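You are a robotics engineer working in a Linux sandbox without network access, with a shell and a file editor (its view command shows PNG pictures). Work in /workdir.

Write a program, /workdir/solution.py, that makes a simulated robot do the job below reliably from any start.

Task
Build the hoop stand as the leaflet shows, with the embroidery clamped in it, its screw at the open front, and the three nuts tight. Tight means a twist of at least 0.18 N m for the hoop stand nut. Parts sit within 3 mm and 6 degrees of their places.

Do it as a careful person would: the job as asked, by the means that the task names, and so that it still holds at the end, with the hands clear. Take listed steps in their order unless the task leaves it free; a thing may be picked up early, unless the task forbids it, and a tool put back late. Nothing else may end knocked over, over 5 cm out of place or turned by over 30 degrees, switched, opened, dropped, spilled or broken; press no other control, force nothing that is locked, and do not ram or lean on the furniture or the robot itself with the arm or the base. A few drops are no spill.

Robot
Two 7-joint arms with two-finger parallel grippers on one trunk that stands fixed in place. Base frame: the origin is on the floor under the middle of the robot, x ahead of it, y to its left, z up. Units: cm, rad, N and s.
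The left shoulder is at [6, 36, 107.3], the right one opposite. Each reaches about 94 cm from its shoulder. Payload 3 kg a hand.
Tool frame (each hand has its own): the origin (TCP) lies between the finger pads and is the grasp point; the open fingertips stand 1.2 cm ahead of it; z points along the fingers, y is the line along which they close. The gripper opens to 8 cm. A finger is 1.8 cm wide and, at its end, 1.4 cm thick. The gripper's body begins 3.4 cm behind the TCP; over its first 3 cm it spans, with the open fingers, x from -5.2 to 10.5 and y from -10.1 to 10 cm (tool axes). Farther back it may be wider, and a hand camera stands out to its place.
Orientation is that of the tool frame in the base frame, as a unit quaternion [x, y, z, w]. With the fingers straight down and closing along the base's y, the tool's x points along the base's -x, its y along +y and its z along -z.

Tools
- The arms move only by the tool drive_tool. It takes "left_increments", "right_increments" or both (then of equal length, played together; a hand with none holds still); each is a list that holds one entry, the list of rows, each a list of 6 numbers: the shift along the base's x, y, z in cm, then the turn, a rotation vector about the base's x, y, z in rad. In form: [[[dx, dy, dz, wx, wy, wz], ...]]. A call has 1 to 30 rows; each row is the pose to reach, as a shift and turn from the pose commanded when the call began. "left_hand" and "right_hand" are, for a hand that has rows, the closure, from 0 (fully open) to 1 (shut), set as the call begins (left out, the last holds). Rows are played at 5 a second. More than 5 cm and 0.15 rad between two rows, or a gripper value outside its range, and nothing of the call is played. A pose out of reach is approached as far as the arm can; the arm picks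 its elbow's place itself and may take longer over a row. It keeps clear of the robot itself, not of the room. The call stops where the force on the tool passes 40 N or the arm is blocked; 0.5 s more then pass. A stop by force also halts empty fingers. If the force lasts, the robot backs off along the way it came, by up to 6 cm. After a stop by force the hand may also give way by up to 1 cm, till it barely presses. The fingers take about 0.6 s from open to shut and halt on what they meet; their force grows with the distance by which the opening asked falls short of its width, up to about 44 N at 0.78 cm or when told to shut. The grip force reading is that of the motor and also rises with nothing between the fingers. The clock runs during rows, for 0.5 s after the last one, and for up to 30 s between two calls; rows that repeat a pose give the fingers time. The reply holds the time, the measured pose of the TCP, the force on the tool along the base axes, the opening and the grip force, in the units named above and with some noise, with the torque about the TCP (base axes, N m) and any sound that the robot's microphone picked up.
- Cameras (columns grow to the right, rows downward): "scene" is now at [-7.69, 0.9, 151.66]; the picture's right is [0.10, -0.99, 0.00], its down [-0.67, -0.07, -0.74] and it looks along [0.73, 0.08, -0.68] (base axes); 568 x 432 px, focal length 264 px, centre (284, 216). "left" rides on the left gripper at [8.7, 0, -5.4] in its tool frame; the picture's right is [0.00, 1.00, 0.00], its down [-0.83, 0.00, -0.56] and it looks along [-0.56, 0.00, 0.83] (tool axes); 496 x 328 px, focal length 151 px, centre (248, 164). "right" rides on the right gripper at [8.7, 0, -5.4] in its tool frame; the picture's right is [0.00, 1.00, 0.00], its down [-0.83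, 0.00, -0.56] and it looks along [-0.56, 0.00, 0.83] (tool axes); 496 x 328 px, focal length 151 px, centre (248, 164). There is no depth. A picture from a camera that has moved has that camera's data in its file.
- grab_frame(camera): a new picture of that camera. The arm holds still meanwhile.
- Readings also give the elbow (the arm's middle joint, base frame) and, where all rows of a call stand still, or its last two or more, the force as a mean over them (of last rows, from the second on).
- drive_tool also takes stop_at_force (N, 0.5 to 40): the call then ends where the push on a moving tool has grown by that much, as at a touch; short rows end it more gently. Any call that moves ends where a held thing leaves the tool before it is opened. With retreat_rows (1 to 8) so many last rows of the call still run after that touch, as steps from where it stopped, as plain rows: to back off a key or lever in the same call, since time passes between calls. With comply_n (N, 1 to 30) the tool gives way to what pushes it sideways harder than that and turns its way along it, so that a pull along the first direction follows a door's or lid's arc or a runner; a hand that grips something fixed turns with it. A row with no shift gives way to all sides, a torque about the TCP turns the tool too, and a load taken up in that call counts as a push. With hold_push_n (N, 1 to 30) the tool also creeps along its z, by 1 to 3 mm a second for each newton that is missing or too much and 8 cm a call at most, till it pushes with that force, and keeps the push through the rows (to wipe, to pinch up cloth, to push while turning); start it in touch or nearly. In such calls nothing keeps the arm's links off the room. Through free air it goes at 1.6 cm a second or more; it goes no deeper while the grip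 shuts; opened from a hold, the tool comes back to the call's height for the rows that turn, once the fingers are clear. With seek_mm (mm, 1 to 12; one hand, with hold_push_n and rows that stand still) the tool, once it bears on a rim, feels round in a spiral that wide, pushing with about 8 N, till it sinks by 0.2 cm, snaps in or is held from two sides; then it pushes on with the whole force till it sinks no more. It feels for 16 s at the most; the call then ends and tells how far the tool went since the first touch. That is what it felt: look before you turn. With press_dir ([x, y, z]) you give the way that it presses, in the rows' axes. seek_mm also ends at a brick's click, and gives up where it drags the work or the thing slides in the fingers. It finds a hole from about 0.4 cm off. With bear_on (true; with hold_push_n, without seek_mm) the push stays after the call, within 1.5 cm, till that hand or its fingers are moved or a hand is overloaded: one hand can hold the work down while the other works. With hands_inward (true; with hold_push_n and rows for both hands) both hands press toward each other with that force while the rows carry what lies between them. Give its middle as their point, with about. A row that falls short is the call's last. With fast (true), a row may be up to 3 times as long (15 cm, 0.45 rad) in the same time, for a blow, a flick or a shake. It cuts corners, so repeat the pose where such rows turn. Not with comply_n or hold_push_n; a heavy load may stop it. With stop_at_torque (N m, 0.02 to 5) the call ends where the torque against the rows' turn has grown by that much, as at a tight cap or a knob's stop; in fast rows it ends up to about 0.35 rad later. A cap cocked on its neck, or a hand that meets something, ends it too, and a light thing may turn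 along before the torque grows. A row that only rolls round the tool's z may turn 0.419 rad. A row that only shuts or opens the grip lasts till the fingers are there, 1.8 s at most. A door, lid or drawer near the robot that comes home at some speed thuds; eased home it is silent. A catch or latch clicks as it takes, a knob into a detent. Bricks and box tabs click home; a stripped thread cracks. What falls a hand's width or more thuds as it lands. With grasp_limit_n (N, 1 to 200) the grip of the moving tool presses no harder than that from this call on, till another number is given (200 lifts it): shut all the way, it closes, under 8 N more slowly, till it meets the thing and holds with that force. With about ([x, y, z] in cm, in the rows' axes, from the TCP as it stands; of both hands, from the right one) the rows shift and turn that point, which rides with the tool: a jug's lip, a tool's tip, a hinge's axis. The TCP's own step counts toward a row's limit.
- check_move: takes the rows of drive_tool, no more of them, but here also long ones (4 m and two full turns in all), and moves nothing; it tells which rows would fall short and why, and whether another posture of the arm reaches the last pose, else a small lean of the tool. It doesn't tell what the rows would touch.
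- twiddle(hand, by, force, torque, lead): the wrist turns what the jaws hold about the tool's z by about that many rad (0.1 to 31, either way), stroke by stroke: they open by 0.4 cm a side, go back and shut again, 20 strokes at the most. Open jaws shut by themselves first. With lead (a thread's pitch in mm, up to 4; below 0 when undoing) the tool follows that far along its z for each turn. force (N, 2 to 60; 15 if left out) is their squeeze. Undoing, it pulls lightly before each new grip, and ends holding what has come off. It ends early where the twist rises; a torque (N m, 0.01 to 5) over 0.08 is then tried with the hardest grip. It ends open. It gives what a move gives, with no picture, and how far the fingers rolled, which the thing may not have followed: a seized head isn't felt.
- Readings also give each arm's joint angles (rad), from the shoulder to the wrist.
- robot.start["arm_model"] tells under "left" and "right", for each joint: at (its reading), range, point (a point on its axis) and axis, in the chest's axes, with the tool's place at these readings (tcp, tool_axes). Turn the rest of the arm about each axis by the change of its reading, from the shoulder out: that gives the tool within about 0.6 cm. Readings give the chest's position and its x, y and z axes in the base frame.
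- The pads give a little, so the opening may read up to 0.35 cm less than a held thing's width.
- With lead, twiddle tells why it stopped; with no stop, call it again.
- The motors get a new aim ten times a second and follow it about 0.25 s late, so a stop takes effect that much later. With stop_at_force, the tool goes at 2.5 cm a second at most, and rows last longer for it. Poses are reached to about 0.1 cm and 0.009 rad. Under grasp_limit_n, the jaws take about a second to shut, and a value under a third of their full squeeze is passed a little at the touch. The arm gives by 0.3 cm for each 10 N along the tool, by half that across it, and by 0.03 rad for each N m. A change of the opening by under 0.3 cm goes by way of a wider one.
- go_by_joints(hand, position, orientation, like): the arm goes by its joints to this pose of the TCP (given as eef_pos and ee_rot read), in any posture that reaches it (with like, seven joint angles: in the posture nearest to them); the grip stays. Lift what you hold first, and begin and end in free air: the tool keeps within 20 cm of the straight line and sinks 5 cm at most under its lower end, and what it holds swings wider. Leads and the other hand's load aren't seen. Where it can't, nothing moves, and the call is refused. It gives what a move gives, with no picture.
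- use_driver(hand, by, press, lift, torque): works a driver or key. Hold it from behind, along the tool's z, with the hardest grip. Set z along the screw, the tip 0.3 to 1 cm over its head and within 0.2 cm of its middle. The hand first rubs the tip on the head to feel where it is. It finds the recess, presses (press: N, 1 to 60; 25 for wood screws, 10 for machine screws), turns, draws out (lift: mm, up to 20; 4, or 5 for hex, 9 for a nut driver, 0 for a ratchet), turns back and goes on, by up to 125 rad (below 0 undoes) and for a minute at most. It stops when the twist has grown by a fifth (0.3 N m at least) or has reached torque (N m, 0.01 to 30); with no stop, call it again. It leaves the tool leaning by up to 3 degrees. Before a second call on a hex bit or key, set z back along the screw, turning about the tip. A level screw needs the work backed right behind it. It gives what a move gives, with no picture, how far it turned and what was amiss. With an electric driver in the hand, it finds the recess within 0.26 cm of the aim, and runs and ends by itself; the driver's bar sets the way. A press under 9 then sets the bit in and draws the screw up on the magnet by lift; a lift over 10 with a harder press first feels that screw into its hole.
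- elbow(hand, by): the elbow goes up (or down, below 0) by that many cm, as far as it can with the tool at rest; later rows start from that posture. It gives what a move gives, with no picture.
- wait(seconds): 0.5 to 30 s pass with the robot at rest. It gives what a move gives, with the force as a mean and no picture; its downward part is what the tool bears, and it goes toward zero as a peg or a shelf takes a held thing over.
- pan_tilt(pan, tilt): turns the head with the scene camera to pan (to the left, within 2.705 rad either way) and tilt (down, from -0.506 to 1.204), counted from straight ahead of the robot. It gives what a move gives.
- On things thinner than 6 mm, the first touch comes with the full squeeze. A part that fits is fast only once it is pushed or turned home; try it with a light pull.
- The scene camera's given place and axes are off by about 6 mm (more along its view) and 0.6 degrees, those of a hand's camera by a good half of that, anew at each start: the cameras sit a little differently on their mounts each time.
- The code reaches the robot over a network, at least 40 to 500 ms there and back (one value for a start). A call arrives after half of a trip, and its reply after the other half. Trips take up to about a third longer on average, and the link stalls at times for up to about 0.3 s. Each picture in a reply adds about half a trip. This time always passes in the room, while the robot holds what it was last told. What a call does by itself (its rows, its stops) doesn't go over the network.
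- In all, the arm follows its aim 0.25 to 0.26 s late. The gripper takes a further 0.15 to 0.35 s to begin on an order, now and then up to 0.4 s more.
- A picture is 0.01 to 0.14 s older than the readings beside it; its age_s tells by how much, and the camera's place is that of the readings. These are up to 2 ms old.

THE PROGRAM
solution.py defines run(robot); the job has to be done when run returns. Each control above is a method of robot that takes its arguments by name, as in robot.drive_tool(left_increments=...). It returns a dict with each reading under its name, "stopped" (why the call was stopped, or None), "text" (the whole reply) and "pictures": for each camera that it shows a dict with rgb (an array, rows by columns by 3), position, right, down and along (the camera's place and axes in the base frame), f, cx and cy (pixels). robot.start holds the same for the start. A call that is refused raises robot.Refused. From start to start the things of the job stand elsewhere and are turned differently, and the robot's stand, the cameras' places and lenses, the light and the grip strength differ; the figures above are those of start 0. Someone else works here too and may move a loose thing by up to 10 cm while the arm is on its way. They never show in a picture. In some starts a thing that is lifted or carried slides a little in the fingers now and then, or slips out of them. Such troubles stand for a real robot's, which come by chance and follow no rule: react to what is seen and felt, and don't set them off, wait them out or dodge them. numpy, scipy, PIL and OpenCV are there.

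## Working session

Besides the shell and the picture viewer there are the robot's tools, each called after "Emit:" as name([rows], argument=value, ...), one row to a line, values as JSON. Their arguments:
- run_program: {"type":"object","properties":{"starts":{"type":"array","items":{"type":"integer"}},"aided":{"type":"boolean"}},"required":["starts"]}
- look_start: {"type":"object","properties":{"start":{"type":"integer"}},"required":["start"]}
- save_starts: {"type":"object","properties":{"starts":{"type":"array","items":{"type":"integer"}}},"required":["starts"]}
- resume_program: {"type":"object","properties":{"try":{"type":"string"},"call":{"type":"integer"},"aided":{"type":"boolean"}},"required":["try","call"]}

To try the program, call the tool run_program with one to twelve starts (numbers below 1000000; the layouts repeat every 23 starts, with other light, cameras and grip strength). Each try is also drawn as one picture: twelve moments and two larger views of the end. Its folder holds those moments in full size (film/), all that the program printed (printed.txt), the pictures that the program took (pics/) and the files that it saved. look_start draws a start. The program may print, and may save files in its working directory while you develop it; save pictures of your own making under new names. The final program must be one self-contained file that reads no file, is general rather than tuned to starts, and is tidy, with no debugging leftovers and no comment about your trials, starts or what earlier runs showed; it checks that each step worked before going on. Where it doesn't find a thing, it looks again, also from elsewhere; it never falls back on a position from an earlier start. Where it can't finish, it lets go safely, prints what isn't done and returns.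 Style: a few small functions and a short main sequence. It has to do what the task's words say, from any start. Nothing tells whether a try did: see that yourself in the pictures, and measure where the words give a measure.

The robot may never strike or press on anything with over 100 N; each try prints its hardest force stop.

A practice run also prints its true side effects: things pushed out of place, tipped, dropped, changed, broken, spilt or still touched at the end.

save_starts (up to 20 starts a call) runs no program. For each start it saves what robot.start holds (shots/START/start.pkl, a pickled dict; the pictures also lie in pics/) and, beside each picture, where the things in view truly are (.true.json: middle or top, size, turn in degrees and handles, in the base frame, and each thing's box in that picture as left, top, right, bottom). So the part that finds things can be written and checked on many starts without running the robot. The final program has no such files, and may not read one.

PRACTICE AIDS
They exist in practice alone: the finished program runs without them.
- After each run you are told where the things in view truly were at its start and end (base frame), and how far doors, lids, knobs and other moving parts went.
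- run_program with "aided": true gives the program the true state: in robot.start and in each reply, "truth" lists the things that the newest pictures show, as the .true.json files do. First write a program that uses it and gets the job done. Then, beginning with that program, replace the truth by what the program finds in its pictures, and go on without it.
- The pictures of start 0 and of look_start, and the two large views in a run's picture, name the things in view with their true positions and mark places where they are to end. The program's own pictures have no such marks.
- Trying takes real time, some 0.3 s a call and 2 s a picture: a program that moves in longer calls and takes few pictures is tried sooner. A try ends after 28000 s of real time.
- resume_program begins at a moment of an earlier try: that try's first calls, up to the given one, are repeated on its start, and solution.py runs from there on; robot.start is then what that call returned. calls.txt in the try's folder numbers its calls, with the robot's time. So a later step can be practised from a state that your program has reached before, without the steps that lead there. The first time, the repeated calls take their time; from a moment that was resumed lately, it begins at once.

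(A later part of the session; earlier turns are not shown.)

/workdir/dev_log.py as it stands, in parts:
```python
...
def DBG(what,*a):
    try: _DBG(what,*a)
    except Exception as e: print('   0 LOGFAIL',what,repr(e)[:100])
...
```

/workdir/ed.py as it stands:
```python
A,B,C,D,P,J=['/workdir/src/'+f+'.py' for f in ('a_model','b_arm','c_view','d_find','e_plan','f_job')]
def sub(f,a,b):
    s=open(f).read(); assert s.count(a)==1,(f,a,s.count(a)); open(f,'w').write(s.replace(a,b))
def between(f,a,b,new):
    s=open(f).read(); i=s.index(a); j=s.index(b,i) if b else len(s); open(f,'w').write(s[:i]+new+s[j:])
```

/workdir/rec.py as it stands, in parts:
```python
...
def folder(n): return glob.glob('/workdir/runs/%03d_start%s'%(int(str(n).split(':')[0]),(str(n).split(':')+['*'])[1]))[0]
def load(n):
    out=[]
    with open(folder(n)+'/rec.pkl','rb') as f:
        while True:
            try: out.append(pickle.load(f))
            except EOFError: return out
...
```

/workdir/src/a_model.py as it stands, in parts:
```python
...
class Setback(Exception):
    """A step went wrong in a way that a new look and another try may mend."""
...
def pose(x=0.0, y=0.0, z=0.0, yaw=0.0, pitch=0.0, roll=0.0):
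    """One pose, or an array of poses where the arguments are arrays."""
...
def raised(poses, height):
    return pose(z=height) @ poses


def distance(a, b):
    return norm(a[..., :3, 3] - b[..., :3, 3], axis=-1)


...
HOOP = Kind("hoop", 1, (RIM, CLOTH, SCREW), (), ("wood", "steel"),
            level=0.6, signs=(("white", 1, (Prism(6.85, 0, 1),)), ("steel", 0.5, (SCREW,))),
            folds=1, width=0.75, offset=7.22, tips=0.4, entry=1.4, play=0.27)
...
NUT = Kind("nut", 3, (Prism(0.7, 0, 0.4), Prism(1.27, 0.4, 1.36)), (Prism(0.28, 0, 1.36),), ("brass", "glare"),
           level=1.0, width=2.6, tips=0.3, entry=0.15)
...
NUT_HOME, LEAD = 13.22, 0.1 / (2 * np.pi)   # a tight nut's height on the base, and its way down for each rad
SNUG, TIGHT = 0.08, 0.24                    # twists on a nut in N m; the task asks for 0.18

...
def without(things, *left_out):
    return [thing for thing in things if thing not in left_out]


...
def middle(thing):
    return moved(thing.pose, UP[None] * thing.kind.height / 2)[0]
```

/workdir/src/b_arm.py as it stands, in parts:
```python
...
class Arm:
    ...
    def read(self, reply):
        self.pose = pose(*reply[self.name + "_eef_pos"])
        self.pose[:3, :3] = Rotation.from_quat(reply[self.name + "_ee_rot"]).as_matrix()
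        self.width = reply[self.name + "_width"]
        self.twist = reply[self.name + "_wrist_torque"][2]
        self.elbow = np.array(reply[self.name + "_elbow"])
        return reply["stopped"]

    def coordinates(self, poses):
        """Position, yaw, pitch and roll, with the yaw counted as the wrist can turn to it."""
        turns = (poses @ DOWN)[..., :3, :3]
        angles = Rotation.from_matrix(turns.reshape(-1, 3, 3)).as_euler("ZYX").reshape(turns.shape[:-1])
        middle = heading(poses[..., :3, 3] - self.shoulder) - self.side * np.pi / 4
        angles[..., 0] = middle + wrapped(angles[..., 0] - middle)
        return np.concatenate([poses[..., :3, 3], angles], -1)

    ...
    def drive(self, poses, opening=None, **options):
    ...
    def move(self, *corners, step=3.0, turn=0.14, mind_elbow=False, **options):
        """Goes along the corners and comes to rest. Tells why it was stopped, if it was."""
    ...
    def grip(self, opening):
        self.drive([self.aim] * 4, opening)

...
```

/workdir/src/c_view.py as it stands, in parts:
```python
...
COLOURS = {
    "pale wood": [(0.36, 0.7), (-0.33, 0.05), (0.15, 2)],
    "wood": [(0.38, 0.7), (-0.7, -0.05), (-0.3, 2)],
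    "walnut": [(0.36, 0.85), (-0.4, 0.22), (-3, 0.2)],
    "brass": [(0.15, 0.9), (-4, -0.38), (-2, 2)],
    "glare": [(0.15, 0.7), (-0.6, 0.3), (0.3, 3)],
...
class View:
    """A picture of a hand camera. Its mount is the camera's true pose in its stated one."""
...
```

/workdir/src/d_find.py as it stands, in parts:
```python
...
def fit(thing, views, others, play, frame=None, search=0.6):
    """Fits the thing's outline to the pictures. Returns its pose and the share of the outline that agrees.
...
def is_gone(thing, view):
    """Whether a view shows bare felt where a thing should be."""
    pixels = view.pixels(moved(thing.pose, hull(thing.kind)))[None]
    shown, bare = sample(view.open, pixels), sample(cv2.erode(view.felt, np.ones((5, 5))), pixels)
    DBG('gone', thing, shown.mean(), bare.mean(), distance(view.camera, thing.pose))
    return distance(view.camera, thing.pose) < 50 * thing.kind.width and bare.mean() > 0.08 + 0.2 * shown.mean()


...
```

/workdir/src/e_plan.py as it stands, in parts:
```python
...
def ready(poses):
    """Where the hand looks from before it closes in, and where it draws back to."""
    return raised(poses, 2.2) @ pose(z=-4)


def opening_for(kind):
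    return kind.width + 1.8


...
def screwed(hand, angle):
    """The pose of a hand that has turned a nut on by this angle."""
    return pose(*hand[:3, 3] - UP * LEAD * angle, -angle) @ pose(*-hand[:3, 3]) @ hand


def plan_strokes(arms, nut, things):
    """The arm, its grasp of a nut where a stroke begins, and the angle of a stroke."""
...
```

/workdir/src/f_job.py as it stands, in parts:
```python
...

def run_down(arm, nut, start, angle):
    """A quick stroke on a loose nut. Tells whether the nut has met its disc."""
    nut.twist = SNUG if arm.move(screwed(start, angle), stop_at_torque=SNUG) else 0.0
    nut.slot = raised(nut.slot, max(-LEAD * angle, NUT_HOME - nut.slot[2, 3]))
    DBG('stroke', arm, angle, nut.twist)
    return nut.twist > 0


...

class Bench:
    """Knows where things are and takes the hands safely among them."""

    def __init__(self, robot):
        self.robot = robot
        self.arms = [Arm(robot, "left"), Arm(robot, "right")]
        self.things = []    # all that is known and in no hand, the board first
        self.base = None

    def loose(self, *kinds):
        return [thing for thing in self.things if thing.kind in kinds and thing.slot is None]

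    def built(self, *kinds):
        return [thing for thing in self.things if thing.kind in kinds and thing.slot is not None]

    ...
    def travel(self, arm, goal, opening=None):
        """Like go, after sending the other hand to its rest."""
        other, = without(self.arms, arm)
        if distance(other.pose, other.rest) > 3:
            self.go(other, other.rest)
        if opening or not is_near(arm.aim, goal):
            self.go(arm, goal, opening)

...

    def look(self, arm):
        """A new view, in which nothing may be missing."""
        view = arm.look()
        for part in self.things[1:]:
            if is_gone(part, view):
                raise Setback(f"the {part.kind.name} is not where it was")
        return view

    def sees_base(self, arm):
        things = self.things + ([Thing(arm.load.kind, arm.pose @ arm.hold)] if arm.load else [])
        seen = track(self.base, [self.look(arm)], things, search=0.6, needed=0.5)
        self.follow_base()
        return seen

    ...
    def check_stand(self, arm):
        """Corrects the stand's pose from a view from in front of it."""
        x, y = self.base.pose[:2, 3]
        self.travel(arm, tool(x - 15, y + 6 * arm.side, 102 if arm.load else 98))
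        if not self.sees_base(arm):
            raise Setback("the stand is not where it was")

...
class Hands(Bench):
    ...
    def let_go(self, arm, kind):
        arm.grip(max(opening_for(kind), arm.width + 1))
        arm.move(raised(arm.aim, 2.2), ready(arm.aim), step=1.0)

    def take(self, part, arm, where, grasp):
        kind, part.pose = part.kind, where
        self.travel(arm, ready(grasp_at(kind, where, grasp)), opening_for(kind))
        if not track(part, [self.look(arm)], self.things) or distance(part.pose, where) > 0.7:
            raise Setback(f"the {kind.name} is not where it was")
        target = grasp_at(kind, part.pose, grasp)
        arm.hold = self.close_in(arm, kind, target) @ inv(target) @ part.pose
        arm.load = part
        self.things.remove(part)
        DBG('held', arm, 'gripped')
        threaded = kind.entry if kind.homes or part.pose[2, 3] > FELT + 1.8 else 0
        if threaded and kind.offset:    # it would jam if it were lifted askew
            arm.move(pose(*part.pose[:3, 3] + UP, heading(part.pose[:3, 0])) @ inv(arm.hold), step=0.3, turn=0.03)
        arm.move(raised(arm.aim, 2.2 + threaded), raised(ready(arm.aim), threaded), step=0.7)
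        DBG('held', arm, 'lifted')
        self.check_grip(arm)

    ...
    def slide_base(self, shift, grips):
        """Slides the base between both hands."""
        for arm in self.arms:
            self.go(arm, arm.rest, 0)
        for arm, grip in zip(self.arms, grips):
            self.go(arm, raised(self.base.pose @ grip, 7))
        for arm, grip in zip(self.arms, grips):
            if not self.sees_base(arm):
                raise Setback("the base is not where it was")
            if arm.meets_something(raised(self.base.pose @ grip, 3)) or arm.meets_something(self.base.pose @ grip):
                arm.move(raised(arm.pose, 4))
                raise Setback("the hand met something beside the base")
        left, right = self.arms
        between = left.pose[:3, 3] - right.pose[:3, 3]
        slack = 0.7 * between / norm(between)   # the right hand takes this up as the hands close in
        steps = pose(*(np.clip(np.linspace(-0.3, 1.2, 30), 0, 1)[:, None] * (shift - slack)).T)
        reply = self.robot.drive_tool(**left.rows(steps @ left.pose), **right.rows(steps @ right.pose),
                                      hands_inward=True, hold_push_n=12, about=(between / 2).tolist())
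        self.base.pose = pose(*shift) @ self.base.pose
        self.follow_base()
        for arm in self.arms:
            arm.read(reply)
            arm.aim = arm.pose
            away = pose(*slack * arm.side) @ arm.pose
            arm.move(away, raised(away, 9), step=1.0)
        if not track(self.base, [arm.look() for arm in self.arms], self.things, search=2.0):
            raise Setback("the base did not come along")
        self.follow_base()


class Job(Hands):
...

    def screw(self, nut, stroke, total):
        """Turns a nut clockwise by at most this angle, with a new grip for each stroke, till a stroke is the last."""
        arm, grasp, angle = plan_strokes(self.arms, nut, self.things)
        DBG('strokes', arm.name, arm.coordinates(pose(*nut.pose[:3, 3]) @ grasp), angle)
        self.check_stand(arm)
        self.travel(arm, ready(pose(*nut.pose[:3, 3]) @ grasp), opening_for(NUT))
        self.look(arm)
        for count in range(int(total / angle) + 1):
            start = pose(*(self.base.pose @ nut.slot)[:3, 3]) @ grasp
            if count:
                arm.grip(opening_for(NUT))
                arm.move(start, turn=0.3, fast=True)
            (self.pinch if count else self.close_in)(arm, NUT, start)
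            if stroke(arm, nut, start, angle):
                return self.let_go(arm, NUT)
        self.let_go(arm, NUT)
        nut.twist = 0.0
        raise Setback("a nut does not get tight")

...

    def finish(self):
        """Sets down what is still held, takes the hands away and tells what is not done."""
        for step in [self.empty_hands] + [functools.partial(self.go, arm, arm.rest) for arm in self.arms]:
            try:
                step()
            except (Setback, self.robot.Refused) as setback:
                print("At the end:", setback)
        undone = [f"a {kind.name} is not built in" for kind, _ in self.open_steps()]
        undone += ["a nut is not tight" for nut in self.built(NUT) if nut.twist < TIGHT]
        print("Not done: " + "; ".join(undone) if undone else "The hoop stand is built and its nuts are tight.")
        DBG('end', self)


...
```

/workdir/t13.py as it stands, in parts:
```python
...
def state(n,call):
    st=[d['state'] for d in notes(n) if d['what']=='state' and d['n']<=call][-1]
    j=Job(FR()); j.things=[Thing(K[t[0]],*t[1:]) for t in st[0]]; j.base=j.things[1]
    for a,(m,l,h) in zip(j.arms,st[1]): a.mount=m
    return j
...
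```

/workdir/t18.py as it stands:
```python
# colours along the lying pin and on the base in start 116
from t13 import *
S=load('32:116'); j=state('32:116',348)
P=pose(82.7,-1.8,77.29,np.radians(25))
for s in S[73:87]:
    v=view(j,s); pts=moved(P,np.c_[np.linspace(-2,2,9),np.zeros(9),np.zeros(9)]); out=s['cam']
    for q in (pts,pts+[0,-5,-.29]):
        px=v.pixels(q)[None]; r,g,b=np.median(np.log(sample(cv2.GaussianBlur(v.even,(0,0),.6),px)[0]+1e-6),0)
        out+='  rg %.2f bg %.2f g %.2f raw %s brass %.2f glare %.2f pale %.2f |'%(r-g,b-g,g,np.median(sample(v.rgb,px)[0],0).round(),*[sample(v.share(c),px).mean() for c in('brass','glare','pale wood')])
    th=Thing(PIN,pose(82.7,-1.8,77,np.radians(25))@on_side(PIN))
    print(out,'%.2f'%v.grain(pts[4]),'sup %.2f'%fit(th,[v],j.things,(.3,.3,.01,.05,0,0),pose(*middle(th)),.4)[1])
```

```bash
cd /workdir; grep -n -B4 "Looking again" runs/032_start127/log.txt | grep -v elbow | cut -c1-130 | head -40; grep -n -B3 "Looking again" runs/032_start130/log.txt | grep -v elbow | cut -c1-130 | head -40; cat t10.py | head -30; cat dv.py
```

```text
160- 214   492s p51 step hoop [-2.07 0.00 10.97] -----------
161- 214   492s p51 plan right [75.63 -13.54 76.61 -1.18 0.00 0.00] [78.72 -14.06 76.60 0.10 0.00 0.00] 1.95
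162- 214   492s p51 plan left [71.45 -3.89 76.72 -2.00 -0.15 0.00] [80.32 8.06 87.65 -0.17 -0.15 0.00] 1.89
163- 218   503s p52 track hoop [82.26 -10.80 75.02] moved 0.05 sup 0.37  
164:Looking again: the hoop is not where it was
--
186- 262   587s p66 plan right [75.64 -13.54 76.61 -1.17 0.00 0.00] [78.72 -14.06 76.60 0.10 0.00 0.00] 1.95
187- 262   587s p66 plan left [71.45 -3.89 76.72 -2.00 -0.15 0.00] [80.32 8.04 87.69 -0.16 -0.15 0.00] 1.89
189- 268   604s p67 track hoop [82.24 -10.78 75.01] moved 0.07 sup 0.41  
190:Looking again: the hoop is not where it was
--
210- 311   686s p81 step hoop [-2.07 0.00 10.97] -----------
211- 311   686s p81 plan right [75.66 -13.55 76.61 -1.17 0.00 0.00] [78.72 -14.06 76.60 0.10 0.00 0.00] 1.95
212- 311   686s p81 plan left [71.45 -3.89 76.72 -2.00 -0.15 0.00] [80.32 8.04 87.68 -0.16 -0.15 0.00] 1.89
213- 316   700s p82 track hoop [82.27 -10.79 75.02] moved 0.06 sup 0.36  
214:Looking again: the hoop is not where it was
--
234- 359   782s p96 step hoop [-2.07 0.00 10.97] -----------
235- 359   782s p96 plan right [75.65 -13.56 76.61 -1.17 0.00 0.00] [78.72 -14.06 76.60 0.10 0.00 0.00] 1.95
236- 359   782s p96 plan left [71.45 -3.89 76.72 -2.00 -0.15 0.00] [80.32 8.03 87.69 -0.16 -0.15 0.00] 1.89
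237- 364   797s p97 track hoop [82.25 -10.80 75.01] moved 0.07 sup 0.40  
238:Looking again: the hoop is not where it was
--
260- 408   881s p111 plan right [75.63 -13.55 76.61 -1.17 0.00 0.00] [78.72 -14.06 76.60 0.10 0.00 0.00] 1.95
261- 408   881s p111 plan left [71.45 -3.89 76.72 -2.00 -0.15 0.00] [80.31 8.01 87.68 -0.16 -0.15 0.00] 1.89
263- 414   896s p112 track hoop [82.28 -10.81 75.02] moved 0.04 sup 0.40  
264:Looking again: the hoop is not where it was
49-  79   182s p21 track base [82.10 15.86 74.99] moved 0.05 sup 0.46  
50-  81   187s p22 track base [82.20 15.90 74.99] moved 0.09 sup 0.50  
51:Looking again: the stand is not where it was
--
300- 430   998s p94 step disc [-6.47 7.62 12.35] -----------
301- 430   998s p94 plan left [67.53 -16.56 76.61 -0.78 -0.30 0.00] [75.69 23.47 88.97 -0.80 -0.30 -0.00] 1.76
302- 435  1012s p95 track disc [67.46 -16.45 75.00] moved 0.13 sup 0.27  
303:Looking again: the disc is not where it was
--
317- 477  1090s p109 step disc [-6.47 7.62 12.35] -----------
318- 477  1090s p109 plan left [67.45 -16.56 76.61 -0.78 -0.30 0.00] [75.72 23.52 88.96 -0.80 -0.30 0.00] 1.76
319- 483  1106s p110 track disc [67.45 -16.50 75.00] moved 0.06 sup 0.20  
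320:Looking again: the disc is not where it was
--
335- 526  1186s p124 step disc [-6.47 7.62 12.35] -----------
336- 526  1186s p124 plan left [67.46 -16.57 76.61 -0.78 -0.30 0.00] [75.71 23.53 88.96 -0.80 -0.30 0.00] 1.76
337- 532  1202s p125 track disc [67.46 -16.50 75.00] moved 0.07 sup 0.21  
338:Looking again: the disc is not where it was
--
352- 574  1281s p139 step disc [-6.47 7.62 12.35] -----------
353- 574  1281s p139 plan left [67.46 -16.56 76.61 -0.78 -0.30 0.00] [75.72 23.54 88.96 -0.80 -0.30 -0.00] 1.76
354- 580  1297s p140 track disc [67.43 -16.47 75.00] moved 0.10 sup 0.19  
355:Looking again: the disc is not where it was
--
371- 623  1376s p154 plan left [67.44 -16.56 76.61 -0.78 -0.30 -0.00] [75.71 23.54 88.96 -0.80 -0.30 0.00] 1.76
373- 630  1394s p155 track disc [67.46 -16.47 75.00] moved 0.09 sup 0.20  
374:Looking again: the disc is not where it was
from dv import *
import dv
def notes(n):
    out=[]
    with open(folder(n)+'/notes.pkl','rb') as f:
        while True:
            try: out.append(pickle.load(f))
            except EOFError: return out
def holds(run,starts,names,what=('hold',)):
    for st in starts:
        n='%d:%d'%(run,st); S=load(n)
        for d in notes(n):
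            if d['kind'] in names and d['what'] in what:
                s=S[d['k']]; kind,=[k for k in KINDS if k.name==d['kind']]
                H=handpose(s); th=Thing(kind,H@d['hold']); T=truethings(s['truth'])
                yield n,d,mkview(s,d['mount']),H,th,[t for t in T if not(t.kind is kind and norm(middle(t)-middle(th))<2)],s['truth']
ST=[23,24,25,30,31,35,37,44]
if __name__=='__main__':
    ims=[]
    for n,d,v,H,th,oth,T in holds(22,ST,['seat ring','hoop'],('hold','grip')):
        P,sup=fit(th,[v],oth,(.1,.05,.1,.05,.05,.02),H,.8)
        print(n,d['k'],d['what'],th.kind.name,err(th.kind,th.pose,T).round(2),'->',err(th.kind,P,T).round(2),'%.2f'%sup)
        if d['what']=='hold': ims.append(drawfit(size=500))
    sheet(ims,3)
import sys,time,os,pickle
from rec import *
np.set_printoptions(suppress=True,precision=3,linewidth=170)
def DBG(*a): print(*a)
for f in sorted(glob.glob('/workdir/src/*.py')): exec(compile(open(f).read(),f,'exec'))
SUR=['19:%d'%s for s in [92, 96, 98, 99, 104, 106, 107, 108, 109, 111, 113, 114]]+['18:100']
def handpose(s):
    T=pose(*s['last'][s['cam']+'_eef_pos']); T[:3,:3]=Rotation.from_quat(s['last'][s['cam']+'_ee_rot']).as_matrix(); return T
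def mkview(s,mount=np.eye(4)): return View(s['pic'],handpose(s),s['last'][s['cam']+'_width'],mount)
def alltruth(S):
    T={}
    for s in S:
        for t in s['truth']:
            if not any(k[0]==t['name'] and norm(np.array(k[1])-t['centre'])<.5 for k in T): T[(t['name'],tuple(t['centre']))]=t
    return list(T.values())
def trueboard(S):
    T=alltruth(S); p=np.mean([t['centre'] for t in T if 'pin' in t['name']],0); l=np.mean([t['centre'] for t in T if 'leg' in t['name']],0)
    return pose(p[0],p[1],75,heading(l-p)-np.pi/2)@pose(10.5,21.2,0)
def mounts(n,S):
    f=folder(n)+'/mounts.pkl'
    if not os.path.exists(f):
        pickle.dump({c:calibrate([mkview(s) for s in S if s['cam']==c],trueboard(S)) for c in ('left','right')},open(f,'wb'))
    return pickle.load(open(f,'rb'))
def views(n):
    S=load(n); M=mounts(n,S); return S,[mkview(s,M[s['cam']]) for s in S]
FITS=[]
def DBGFIT(l): FITS[:]=[l]
def drawfit(k=0,size=300,l=None):
    l=l or FITS[0]; view,points,normals,found,worth,_=l['seen'][k]
    px=view.pixels(moved(l['trials'][0],points)); c=(px.min(0)+px.max(0))/2; h=(px.max(0)-px.min(0)).max()/2+6; z=size/2/h
    A=np.array([[-z,0,size/2+z*c[0]],[0,-z,size/2+z*c[1]]]); im=cv2.warpAffine(view.rgb,A,(size,size),flags=cv2.INTER_CUBIC).clip(0,255).astype(np.uint8)
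    for p,q,w in zip(px@A[:,:2].T+A[:,2],found@A[:,:2].T+A[:,2],worth):
        cv2.line(im,tuple(p.round().astype(int)),tuple(q.round().astype(int)) if w>.2 else tuple(p.round().astype(int)),(0,255,255) if w>.5 else (255,0,0))
    return im
NAMES={'base':'stand base','pin':'pin','purple reel':'purple','blue reel':'blue','leg':'leg','seat ring':'ring','hoop':'beaded','disc':'disc','nut':'stand nut'}

def err(kind,P,T):
    """error of pose P against nearest truth: dx,dy,dz,dyaw(deg),dtilt"""
    best=None
    for t in T:
        if NAMES[kind.name] not in t['name']: continue
        y=np.radians(t['yaw']+90); c=np.array(t['centre'],float)
        c[:2]+=np.array([np.cos(y),np.sin(y)])*{'seat ring':-.95,'hoop':.6}.get(kind.name,0)
        d=moved(P,np.array([[0,0,kind.height/2]]))[0]-c
        e=np.r_[d,np.degrees(wrapped(heading(P[:2,0])-y,2*np.pi/kind.folds)) if kind.folds else 0,np.degrees(np.arccos(min(1,P[2,2])))-t['tilt']]
        if best is None or norm(d)<norm(best[:3]): best=e
    return best if best is not None else np.full(5,99.)
def runviews(n):
    """views of a run of the real program (mounts from its first survey)"""
    S=load(n); f=folder(n)+'/mounts.pkl'
    if not os.path.exists(f):
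        b=find_board([mkview(s) for s in S[2:16]]).pose
        pickle.dump(({c:calibrate([mkview(s) for s in S[2:16] if s['cam']==c],b) for c in ('left','right')},b),open(f,'wb'))
    M,b=pickle.load(open(f,'rb')); return S,(lambda k:mkview(S[k],M[S[k]['cam']])),Thing(BOARD,b)
def truethings(T):
    out=[]
    for kind in KINDS:
        for t in T:
            if NAMES[kind.name] in t['name']:
                y=np.radians(t['yaw']+90); c=np.array(t['centre'],float); c[:2]+=np.array([np.cos(y),np.sin(y)])*{'seat ring':-.95,'hoop':.6}.get(kind.name,0)
                th=Thing(kind,pose(*c,y,np.pi/2*(t['tilt']>45))@pose(z=-kind.height/2)); out.append(th)
    return out
```

```bash
cd /workdir; export OMP_NUM_THREADS=1; cat tw.py; python3 tw.py 32 115 | cut -c1-420 | head -24; python3 tw.py 32 117 | cut -c1-300 | head -12
```

```text
import sys,re,numpy as np
run=int(sys.argv[1])
for s in sys.argv[2].split(','):
    L=open(f'runs/{run:03d}_start{s}/log.txt').read().split('\n')
    i=[k for k,l in enumerate(L) if 'step nut [0.00' in l][0]
    out=[]
    for l in L[i:]:
        if l.startswith('Looking'): out.append('|'+l[15:]); break
        if ' strokes ' in l: out.append('\n  '+l[:4]+re.sub(' +',' ',l.split('strokes')[1])[:52])
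        if 'track base' in l: out.append(l.split('base')[1].split('moved')[0]+'\n     ')
        m=re.search(r'stroke (\S+) .*twist (\S+) .* w (\S+) ',l)
        if m: out.append(('/' if m[1]=='0.03' else '')+'%d'%(round(100*float(m[2]))))
    print('==',s,' '.join(out))
== 115 
   727 left [70.46 10.1 90.28 1.05 0. 0. ] 2.6179938779914  [76.80 2.48 74.98] 
      /7 4 7 1 7 8 10 11 12 10 13 15 14 11 10 6 5 7 4 6 2 2 9 13 13 16 21 22 15 20 28 17 18 21 16 19 18 17 13 19 10 11 7 6 8 3 3 7 15 15 21 24 19 19 17 14 16 14 13 12 8 7 5 4 3 5 10 11 10 25 20 24 23 15 17 19 11 3 10 9 8 8 5 0 -4 11 17 |a nut does not get tight
== 117 
   754 left [70.54 8.36 90.3 1.05 0. 0. ] 2.61799387799149  [77.40 1.17 75.00] 
      /7 6 11 8 5 14 14 6 13 11 20 15 18 18 17 23 27 24 
   782 right [71.38 -6.8 89.72 1.57 0. 0. ] 2.617993877991  [77.53 1.17 75.00] 
      /4 5 8 12 13 -2 17 14 7 13 20 15 21 19 24 23 27 
   811 left [84.25 1.54 90.02 0.26 -0.6 0. ] 1.30899693899  [77.40 1.16 75.00] 
      /9 12 -1 4 7 16 16 21 18 18 26 28 23 
   835 left [70.51 8.41 89.72 1.05 0. 0. ] 2.6179938779914  [77.39 1.18 75.00] 
      /28 26 18 22 15 15 15 12 7 8 3 13 15 24 31 29 
   861 right [71.36 -6.79 89.72 1.57 0. 0. ] 2.61799387799  [77.40 1.23 75.00] 
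      /24 21 18 18 21 11 15 11 4 7 -8 4 13 24 29 26 
   890 left [84.13 1.54 90.02 0.26 -0.6 0. ] 1.30899693899  [77.28 1.16 75.00] 
```

```bash
cd /workdir; grep -n "stroke\|Looking" runs/032_start123/log.txt | grep -B1 -A1 "STOP\|strokes\|Looking" | cut -c1-150 | head -70
```

```text
270:Looking again: the hoop is not where it was
447: 529  1226s p115 strokes right [88.84 -2.25 90.59  3.67  0.75  0.  ] 0.5235987755982988
450: 541  1246s p117 stroke 0.52 [88.87 -2.22 90.56] twist -0.01 f [ 0.2  0.6 -1.1] w 2.49 None   
--
471: 646  1417s p117 stroke 0.52 [88.84 -2.25 90.41] twist 0.02 f [ 0.3 -0.7 -0.5] w 2.44 None   
473: 651  1424s p117 stroke 0.52 [88.83 -2.22 90.38] twist -0.03 f [ 0.7 -1.9 -0.1] w 2.45 None  STOP 
474: 653  1428s p117 strokes left [76.21  6.28 90.3   1.05  0.    0.  ] 2.617993877991494
477: 667  1460s p119 stroke 2.62 [76.13 6.23 90.36] twist 0.0 f [-0.3 -0.3  3.2] w 2.47 None   
--
490: 732  1620s p119 stroke 2.62 [76.12 6.21 89.70] twist 0.07 f [-1.6 -1.   0.4] w 2.43 None   
492: 737  1631s p119 stroke 2.62 [76.13 6.25 89.75] twist -0.08 f [ 0.6 -0.1  0.1] w 2.43 None  STOP 
493: 739  1635s p119 strokes right [75.12 -8.94 90.3   1.57  0.    0.  ] 2.617993877991494
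496: 751  1663s p121 stroke 2.62 [75.09 -8.92 90.25] twist 0.0 f [ 0.   0.3 -0.1] w 2.48 None   
--
509: 816  1822s p121 stroke 2.62 [75.11 -8.98 89.73] twist 0.01 f [-0.8  0.9  0.8] w 2.51 None   
511: 821  1832s p121 stroke 2.62 [75.12 -8.92 89.71] twist -0.04 f [-1.7 -0.3  0.3] w 2.5 None  STOP 
513: 823  1837s p121 strokes right [75.16 -8.91 90.3   1.57  0.    0.  ] 2.617993877991494
515: 833  1853s p123 stroke 0.03 [75.15 -8.90 89.76] twist 0.06 f [-4.8 -2.8  2.6] w 2.46 None   
--
542: 860  1874s p123 stroke 0.84 [75.14 -8.88 89.72] twist 0.29 f [0.1 1.2 3.4] w 2.47 None   
543: 862  1879s p123 strokes left [76.25  6.31 89.72  1.05  0.    0.  ] 2.617993877991494
545: 872  1900s p125 stroke 0.03 [76.21 6.35 89.80] twist 0.06 f [-0.7  3.6  2.1] w 2.45 None   
--
561: 888  1913s p125 stroke 0.51 [76.13 6.26 89.77] twist 0.28 f [ 1.6  3.1 10.6] w 2.45 None   
562: 890  1918s p125 strokes right [88.84 -2.21 90.36  3.67  0.9   0.  ] 0.5235987755982988
565: 904  1946s p127 stroke 0.03 [88.85 -2.26 90.36] twist 0.04 f [1.1 0.1 0.6] w 2.45 None   
--
649:1004  2037s p127 stroke 0.51 [88.89 -2.21 90.42] twist 0.05 f [-0.9 -1.6 10.8] w 2.44 None   
650:Looking again: a nut does not get tight
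661:1054  2128s p141 strokes right [88.88 -2.31 90.36  3.67  0.9   0.  ] 0.5235987755982988
665:1069  2157s p143 stroke 0.52 [88.86 -2.31 90.42] twist -0.04 f [-0.5  0.5 -0.7] w 2.47 None  STOP 
667:1071  2161s p143 strokes right [75.18 -8.94 89.72  1.57  0.    0.  ] 2.617993877991494
672:1087  2188s p145 stroke 0.03 [75.21 -8.98 89.75] twist 0.24 f [-0.8 -3.1  0.2] w 2.48 None   
--
684:1099  2197s p145 stroke 0.39 [75.21 -9.02 89.71] twist 0.36 f [-1.1  3.3  2.1] w 2.46 None   
685:1101  2201s p145 strokes left [76.48  6.21 89.72  1.05  0.    0.  ] 2.617993877991494
687:1111  2222s p147 stroke 0.03 [76.41 6.21 89.68] twist 0.21 f [-0.2 -0.2 -0.2] w 2.45 None   
--
690:1114  2226s p147 stroke 0.12 [76.49 6.25 89.79] twist 0.33 f [ 0.6  2.  -0.3] w 2.45 None   
691:1116  2231s p147 strokes right [88.97 -2.45 90.35  3.67  0.9   0.  ] 0.5235987755982988
694:1131  2260s p149 stroke 0.03 [89.02 -2.44 90.28] twist 0.04 f [ 0.6 -0.4  0.3] w 2.46 None   
--
778:1231  2362s p149 stroke 0.51 [88.93 -2.38 90.33] twist 0.02 f [ 1.8 -0.7 -0.2] w 2.46 None   
779:Looking again: a nut does not get tight
790:1281  2452s p163 strokes right [89.04 -2.52 90.35  3.67  0.9   0.  ] 0.5235987755982988
794:1296  2481s p165 stroke 0.52 [89.12 -2.53 90.34] twist -0.02 f [ 0.3 -0.6  2.2] w 2.46 None  STOP 
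796:1298  2485s p165 strokes right [75.22 -8.78 89.72  1.57  0.    0.  ] 2.617993877991494
801:1314  2511s p167 stroke 0.03 [75.19 -8.84 89.73] twist 0.37 f [-0.1  0.1  0.3] w 2.51 None   
--
803:1316  2513s p167 stroke 0.09 [75.22 -8.78 89.74] twist 0.32 f [-3.3 -1.4  2.4] w 2.5 None   
804:1318  2518s p167 strokes left [76.88  6.34 89.72  1.05  0.    0.  ] 2.617993877991494
806:1329  2540s p169 stroke 0.03 [76.85 6.36 89.71] twist 0.07 f [1.3 1.9 0.4] w 2.43 None   
--
810:1333  2543s p169 stroke 0.15 [76.80 6.28 89.69] twist 0.3 f [ 0.5 -0.3  0.1] w 2.46 None   
811:1335  2547s p169 strokes right [89.14 -2.66 90.34  3.67  0.9   0.  ] 0.5235987755982988
814:1350  2577s p171 stroke 0.03 [89.18 -2.72 90.39] twist -0.01 f [0.2 0.2 3. ] w 2.45 None   
--
898:1450  2670s p171 stroke 0.51 [89.21 -2.64 90.40] twist 0.01 f [-0.6 -1.4 -0.9] w 2.41 None   
899:Looking again: a nut does not get tight
912:1502  2762s p185 strokes right [89.28 -2.73 90.34  3.67  0.9   0.  ] 0.5235987755982988
916:1517  2790s p187 stroke 0.52 [89.28 -2.68 90.37] twist -0.05 f [-0.6 -0.8  1.1] w 2.46 None  STOP 
918:1519  2795s p187 strokes right [75.3  -8.82 89.72  1.57  0.    0.  ] 2.617993877991494
923:1535  2822s p189 stroke 0.03 [75.39 -8.81 89.76] twist 0.36 f [-1.3 -0.3  1.8] w 2.45 None   
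--
925:1537  2823s p189 stroke 0.09 [75.40 -8.81 89.76] twist 0.41 f [ 0.4 -1.5  2.1] w 2.46 None   
926:1539  2827s p189 strokes left [77.21  6.32 89.72  1.31  0.    0.  ] 2.617993877991494
928:1551  2851s p191 stroke 0.03 [77.20 6.25 89.67] twist 0.31 f [ 1.  -0.5  0.2] w 2.49 None   
--
930:1553  2853s p191 stroke 0.09 [77.21 6.26 89.68] twist 0.23 f [-0.1 -0.5 -0.4] w 2.46 None   
931:1555  2858s p191 strokes right [89.39 -2.86 90.33  3.67  0.9   0.  ] 0.5235987755982988
```

```bash
cd /workdir; export OMP_NUM_THREADS=1; python3 t18.py; python3 rec.py 32:116 74,75,76,81,82,83 1 3
```

```text
left  rg 0.44 bg -0.13 g -0.00 raw [162. 129.  79.] brass 0.05 glare 0.08 pale 0.12 |  rg 0.29 bg -0.08 g 0.50 raw [254. 244. 177.] brass 0.00 glare 0.98 pale 0.00 | 0.55 sup 0.28
left  rg 0.51 bg -0.69 g 0.11 raw [177. 133.  44.] brass 0.83 glare 0.07 pale 0.04 |  rg 0.00 bg 0.00 g -13.82 raw [0. 0. 0.] brass 0.00 glare 0.00 pale 0.00 | 0.24 sup 0.83
left  rg 0.36 bg 0.05 g 0.24 raw [178. 154. 124.] brass 0.00 glare 0.38 pale 0.32 |  rg 0.33 bg -0.07 g 0.55 raw [255. 235. 172.] brass 0.00 glare 0.99 pale 0.16 | 0.31 sup 0.53
left  rg 0.38 bg -0.07 g 0.33 raw [184. 158. 113.] brass 0.00 glare 0.55 pale 0.46 |  rg 0.33 bg -0.08 g 0.62 raw [255. 234. 171.] brass 0.00 glare 1.00 pale 0.24 | 0.34 sup 0.74
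left  rg 0.31 bg 0.05 g 0.43 raw [233. 221. 185.] brass 0.00 glare 0.82 pale 0.10 |  rg 0.27 bg -0.00 g 0.58 raw [255. 251. 197.] brass 0.00 glare 1.00 pale 0.00 | 0.18 sup 0.39
left  rg 0.52 bg -0.74 g -0.04 raw [158. 116.  36.] brass 0.97 glare 0.03 pale 0.01 |  rg 0.42 bg -0.08 g 0.50 raw [255. 216. 159.] brass 0.00 glare 0.96 pale 0.96 | 0.34 sup 0.83
left  rg 0.48 bg -0.25 g -0.04 raw [152. 115.  63.] brass 0.49 glare 0.07 pale 0.18 |  rg 0.39 bg -0.07 g 0.50 raw [254. 220. 160.] brass 0.00 glare 0.95 pale 0.82 | 0.32 sup 0.69
right  rg 0.39 bg 0.04 g 0.40 raw [200. 189. 161.] brass 0.00 glare 0.71 pale 0.45 |  rg 0.46 bg -0.08 g 0.49 raw [225. 198. 147.] brass 0.00 glare 0.98 pale 1.00 | 0.74 sup 0.68
right  rg 0.00 bg 0.00 g -13.82 raw [0. 0. 0.] brass 0.00 glare 0.00 pale 0.00 |  rg 0.00 bg 0.00 g -13.82 raw [0. 0. 0.] brass 0.00 glare 0.00 pale 0.00 | 0.33 sup 0.00
right  rg 0.37 bg -0.23 g 0.50 raw [200. 194. 125.] brass 0.00 glare 0.96 pale 0.63 |  rg 0.45 bg -0.07 g 0.52 raw [209. 183. 136.] brass 0.00 glare 1.00 pale 1.00 | 0.37 sup 0.65
right  rg 0.37 bg 0.17 g -0.79 raw [46. 45. 42.] brass 0.00 glare 0.00 pale 0.00 |  rg 0.45 bg -0.03 g 0.22 raw [146. 129.  99.] brass 0.00 glare 0.00 pale 0.00 | 0.52 sup 0.00
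right  rg 0.38 bg -0.16 g 0.75 raw [204. 196. 135.] brass 0.00 glare 1.00 pale 0.69 |  rg 0.44 bg -0.03 g 0.61 raw [177. 157. 122.] brass 0.00 glare 1.00 pale 1.00 | 0.23 sup 0.57
right  rg 0.37 bg -0.04 g 0.60 raw [213. 205. 158.] brass 0.00 glare 0.98 pale 0.69 |  rg 0.46 bg -0.08 g 0.50 raw [197. 171. 126.] brass 0.00 glare 0.95 pale 1.00 | 0.52 sup 0.67
right  rg 0.40 bg -0.01 g 0.44 raw [200. 187. 153.] brass 0.00 glare 0.84 pale 0.78 |  rg 0.45 bg -0.08 g 0.47 raw [206. 180. 133.] brass 0.00 glare 0.90 pale 1.00 | 0.49 sup 0.70
```

View /workdir/pics/a.png

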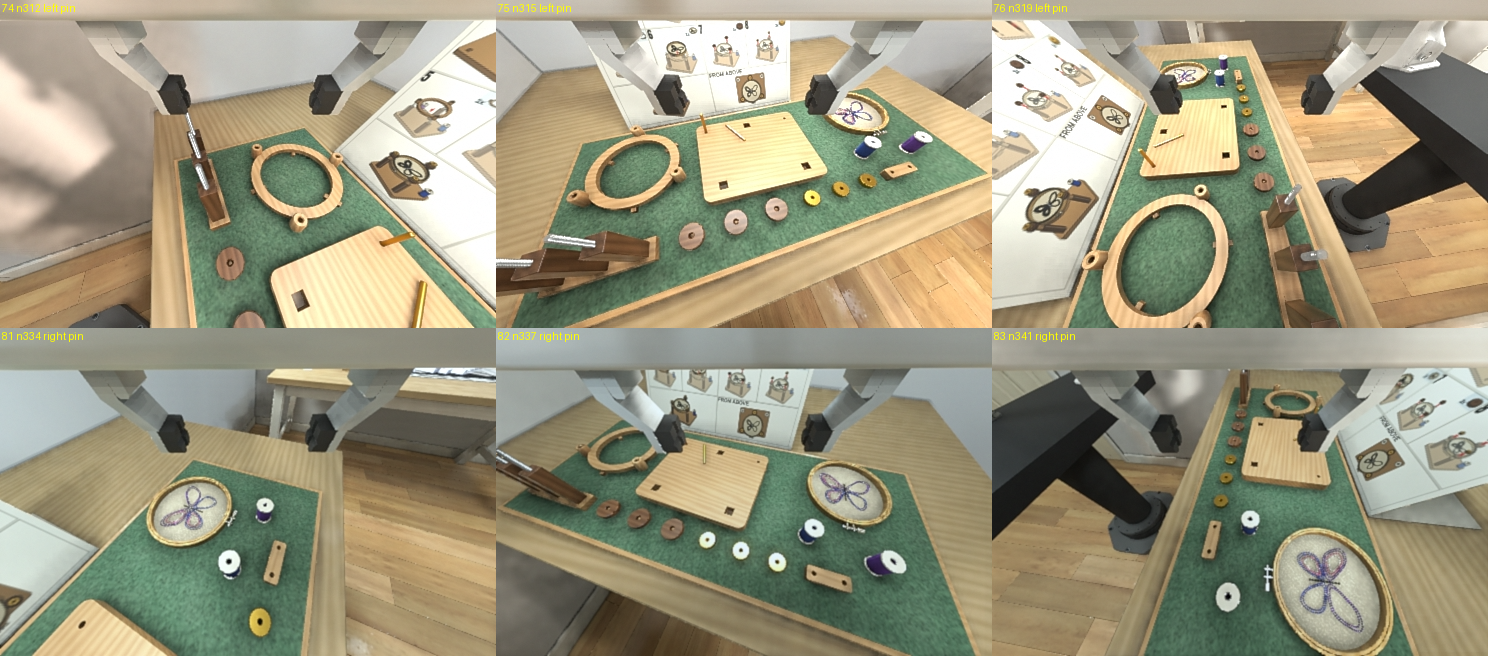

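```bash
cd /workdir; grep -n "nut\|Looking" runs/032_start129/log.txt | grep -v " guess \| things " | cut -c1-135 | sed -n 8,62p; grep -h "down nut" runs/032_start1{17,18,19,22,25,32}/log.txt | awk '{print $8}' | tr '\n' ' '
```

```text
156: 205   524s p52 track nut [70.52 -15.89 75.00] moved 0.06 sup 0.71  
157: 209   531s p52 held gripped nut w 2.51  elbow [ 35. -31. 122.] settle 
158: 210   534s p52 held lifted nut w 2.51  elbow [ 33. -32. 126.] settle 
159: 214   545s p53 down nut [0.13 0.06 0.04] f [-0.9  0.1  0.7] w 2.5  
168: 220   562s p54 track nut [70.52 -10.36 75.00] moved 0.06 sup 0.82  
169: 224   570s p54 held gripped nut w 2.44  elbow [ 33.  18. 113.] settle 
170: 225   573s p54 held lifted nut w 2.44  elbow [ 31.  19. 117.] settle 
171: 229   583s p55 down nut [-0.05 0.04 0.19] f [0.  0.2 1. ] w 2.44  
235:Looking again: a part has slipped out of the fingers
253: 351   848s p82 track nut [67.29 -35.61 75.00] moved 0.01 sup 0.91  
255: 351   848s p82 track nut [76.07 7.28 75.00] moved 0.00 sup 0.89  
257: 351   848s p82 track nut [70.48 -21.51 75.00] moved 0.00 sup 0.89  
332: 467  1091s p110 step nut [6.73 0.00 13.80] -----------
335: 470  1097s p111 track nut [70.52 -21.46 75.00] moved 0.06 sup 0.81  
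336: 474  1104s p111 held gripped nut w 2.51  elbow [ 34. -33. 125.] settle 
337: 475  1107s p111 held lifted nut w 2.51  elbow [ 30. -34. 129.] settle 
340: 481  1119s p113 down nut [0.05 0.10 0.14] f [-0.3  0.2  0.3] w 2.51  
341: 484  1124s p113 down nut [0.01 -0.01 -0.02] f [ 0.2  0.9 -0.4] w 2.51  
342: 487  1129s p114 track nut [89.07 -12.75 88.80] moved 0.09 sup 0.88  
343: 487  1129s p114 placed nut seen [0.01 -0.01 0.00] 
345: 489  1132s p115 step nut [-6.47 7.62 13.80] -----------
347: 492  1142s p116 track nut [76.10 7.25 75.00] moved 0.04 sup 0.80  
348: 496  1149s p116 held gripped nut w 2.53  elbow [ 33.  22. 118.] settle 
349: 497  1153s p116 held lifted nut w 2.53  elbow [ 31.  22. 123.] settle 
351:Looking again: a part has slipped out of the fingers
359: 541  1234s p130 track nut [67.30 -35.62 75.00] moved 0.00 sup 0.92  
364: 541  1234s p130 track nut [76.20 11.82 75.00] moved 0.03 sup 0.81  
366: 541  1234s p130 step nut [-6.47 7.62 13.80] -----------
368: 546  1248s p131 track nut [75.83 11.92 74.99] moved 0.38 sup 0.62  
369: 550  1256s p131 held gripped nut w 2.5  elbow [ 35.  28. 120.] settle 
370: 551  1259s p131 held lifted nut w 2.5  elbow [ 33.  29. 125.] settle 
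372: 556  1269s p133 down nut [0.18 -0.01 0.14] f [-1.4  0.9  1. ] w 2.5  
373: 559  1274s p133 down nut [-0.00 0.09 -0.55] f [ 1.1 -0.6  1.5] w 2.5  
374: 562  1279s p134 track nut [75.75 -5.05 88.80] moved 0.12 sup 0.48  
375: 562  1279s p134 placed nut seen [-0.00 0.09 0.00] 
376:Looking again: the nut is not in its place
385: 606  1357s p148 track nut [67.29 -35.61 75.00] moved 0.00 sup 0.91  
393: 606  1357s p148 step nut [-6.47 7.62 13.80] -----------
395: 610  1367s p149 track nut [67.29 -35.62 75.00] moved 0.00 sup 0.87  
396: 614  1375s p149 held gripped nut w 2.48  elbow [ 33. -35. 127.] settle 
397: 615  1378s p149 held lifted nut w 2.48  elbow [ 30. -35. 130.] settle 
399: 621  1389s p151 down nut [0.01 0.05 0.83] f [0.2 0.4 0.6] w 2.48  
400: 624  1393s p151 down nut [-0.01 0.02 0.83] f [ 0.1 -0.7  0.6] w 2.48  
401: 627  1398s p151 down nut [0.10 0.06 0.81] f [-0.2 -0.1  1.1] w 2.48  
402: 630  1402s p151 down nut [0.01 -0.04 0.83] f [0.9 0.6 0.7] w 2.48  
403: 633  1406s p151 down nut [0.05 0.00 0.82] f [ 0.5 -0.7  1.4] w 2.48  
404: 636  1410s p151 down nut [-0.14 -0.01 0.83] f [0.2 0.1 1.7] w 2.48  
405: 639  1415s p151 down nut [0.06 -0.01 0.81] f [0.4 0.2 0.2] w 2.48  
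406: 642  1419s p151 down nut [0.11 0.12 0.84] f [-0.8  0.3  0.3] w 2.48  
407: 645  1424s p151 down nut [0.01 0.06 0.81] f [-0.3 -0.8  1. ] w 2.48  
408: 648  1428s p151 down nut [-0.08 -0.03 0.82] f [0.2 0.6 0.1] w 2.48  
409: 651  1432s p151 down nut [0.10 0.00 0.85] f [ 0.3 -0.5 -0.1] w 2.48  
410: 654  1436s p151 down nut [-0.01 0.05 0.82] f [-0.7 -0.4  0.2] w 2.48  
411: 657  1441s p151 down nut [0.00 0.03 0.82] f [1.  0.6 0.7] w 2.48  
412: 660  1445s p151 down nut [0.01 -0.03 0.81] f [-0.4 -0.1 -0.1] w 2.48  
-0.04] 0.15] 0.03] 0.17] 0.03] 0.03] -0.11] 0.17] 0.02] 0.17] 0.02] 0.13] -0.03] -0.03] 0.15] 0.03] 0.14] 0.00] 0.17] 0.03] -0.01] 0.01] -0.07] 0.15] 0.02] 0.14] -0.02] 0.16] 0.04] 0.03] 0.09] -0.07] 0.17] 0.01] 0.09] -0.07] -0.01] 0.14] -0.01] 0.13] 0.01] 0.13] -0.03] 
```

```bash
cd /workdir; cat > e.py <<'E'
from ed import *
sub(A,"SNUG, TIGHT = 0.08, 0.24                    # twists on a nut in N m; the task asks for 0.18",
      "SNUG, TIGHT, FIRM = 0.12, 0.19, 0.24        # twists on a nut in N m: it bears, it will do, it has some to spare")
between(J,"def run_down(","class Bench",'''def draw_to(arm, nut, start, angle, twist):
    """A stroke on a nut in steps so small that the twist lasts till it is read. It ends at this twist."""
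    felt = [0.0, 0.0]
    for turned in np.arange(0.03, angle, 0.03):
        arm.drive([screwed(start, turned)])
        felt.append(arm.twist)
        nut.twist = max(nut.twist, np.mean(felt[-3:]))
        DBG('stroke', arm, turned, 0)
        if nut.twist > twist:
            return


''')
between(J,"    def screw(self","    def finish",'''    def screw(self, nut, twist, total):
        """Turns a nut clockwise, with a new grip for each stroke, till it has this twist or by the total angle."""
        arm, grasp, angle = plan_strokes(self.arms, nut, self.things)
        DBG('strokes', arm.name, arm.coordinates(pose(*nut.pose[:3, 3]) @ grasp), angle)
        self.check_stand(arm)
        self.travel(arm, ready(pose(*nut.pose[:3, 3]) @ grasp), opening_for(NUT))
        self.look(arm)
        resists, nut.twist = nut.twist > SNUG, 0.0
        for done in np.arange(0, total, angle):
            start = pose(*(self.base.pose @ nut.slot)[:3, 3]) @ grasp
            if done:
                arm.grip(opening_for(NUT))
                arm.move(start, turn=0.3, fast=True)
            (self.pinch if done else self.close_in)(arm, NUT, start)
            if resists:
                draw_to(arm, nut, start, min(angle, total), twist)
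                resists = nut.twist > SNUG
            else:
                resists = arm.move(screwed(start, angle), stop_at_torque=SNUG)
                DBG('stroke', arm, angle, resists)
            nut.slot = raised(nut.slot, max(-LEAD * angle, NUT_HOME - nut.slot[2, 3]))
            if nut.twist > twist:
                break
        self.let_go(arm, NUT)
        if nut.twist < SNUG:
            raise Setback("a nut does not get tight")

    def clamp_hoop(self):
        """Runs all nuts down on the hoop, draws them tight, and then goes over them once more."""
        nuts = self.built(NUT)
        DBG('step', HOOP, np.eye(4), self)
        for nut in nuts:
            if nut.twist < SNUG:
                self.screw(nut, SNUG, total=55)
        DBG('step', NUT, np.eye(4), self)
        for nut in nuts[::-1] * 2:
            self.screw(nut, FIRM, total=2)

''')
# insisting
sub(J,'''        self.base = None

''','''        self.base = None
        self.doubts = []    # what single pictures have said against things, and where these were

''')
between(J,"    def look(self, arm):","    def sees_base",'''    def doubt(self, part, why="is not to be seen"):
        """Calls for a survey, unless an earlier one has left the part in its place against the same doubt."""
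        doubt = f"the {part.kind.name} {why} where it was"
        if not any(doubt == earlier and distance(part.pose, where) < 0.5 for earlier, where in self.doubts):
            self.doubts.append((doubt, part.pose))
            raise Setback(doubt)
        DBG('insist', doubt)

    def look(self, arm):
        """A new view, in which nothing may be missing."""
        view = arm.look()
        for part in self.things[1:]:
            if is_gone(part, view):
                self.doubt(part, "has gone from")
        return view

''')
sub(J,'''            raise Setback("the stand is not where it was")''','''            self.doubt(self.base)''')
sub(J,'''                raise Setback("the base is not where it was")''','''                self.doubt(self.base)''')
sub(J,'''            raise Setback(f"the {kind.name} is not where it was")
        target''','''            part.pose = where
            self.doubt(part)
        target''')
E
python3 e.py
cat > t19.py <<'E'
# effect of clipped red on base supports
from t13 import *
def newshare(self,*colours):
    for colour in set(colours) - set(self.shares):
        red, green, blue = cv2.split(np.log(cv2.GaussianBlur(self.even, (0, 0), 0.6)))
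        red = red + 0.15 * (cv2.blur(self.rgb[..., 0], (3, 3)) > 245)
        inside = [np.minimum(value - low, high - value) / soft for value, (low, high), soft
                  in zip((red - green, blue - green, green), COLOURS[colour], (0.08, 0.12, 0.4))]
        self.shares[colour] = np.clip(np.min(inside, 0) + 0.5, 0, 1) * self.open
    return np.max([self.shares[colour] for colour in colours], 0)
old=View.share
for st in (116,130,127,117,115):
    n='32:%d'%st; S=load(n); out={}
    sv={l[:4] for l in open(folder(n)+'/log.txt') if ' things ' in l}
    for l in open(folder(n)+'/log.txt'):
        w=l.split()
        if len(w)>4 and w[3]=='track' and w[4] in('base','hoop') and l[:4] not in sv:
            s=S[int(w[2][1:])]; j=state(n,s['n']); t=[t for t in j.things if t.kind.name==w[4]][0]; r=[]
            for View.share in (old,newshare):
                r.append(fit(t,[view(j,s)],without(j.things,t),(.6,.6,.01,.05,0,0),pose(*middle(t)),.6)[1])
            out.setdefault(w[4],[]).append('%d>%d'%(100*r[0],100*r[1]))
    print(st,{k:' '.join(v[:22]) for k,v in out.items()})
E
export OMP_NUM_THREADS=1; python3 t19.py; python3 rec.py 32:127 52,67 1.4 2
```

```text
Traceback (most recent call last):
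  File "/workdir/t19.py", line 18, in <module>
    s=S[int(w[2][1:])]; j=state(n,s['n']); t=[t for t in j.things if t.kind.name==w[4]][0]; r=[]
                          ~~~~~^^^^^^^^^^
  File "/workdir/t13.py", line 7, in state
    st=[d['state'] for d in notes(n) if d['what']=='state' and d['n']<=call][-1]
       ~~~~~~~~~~~~~~~~~~~~~~~~~~~~~~~~~~~~~~~~~~~~~~~~~~~~~~~~~~~~~~~~~~~~~^^^^
IndexError: list index out of range
```

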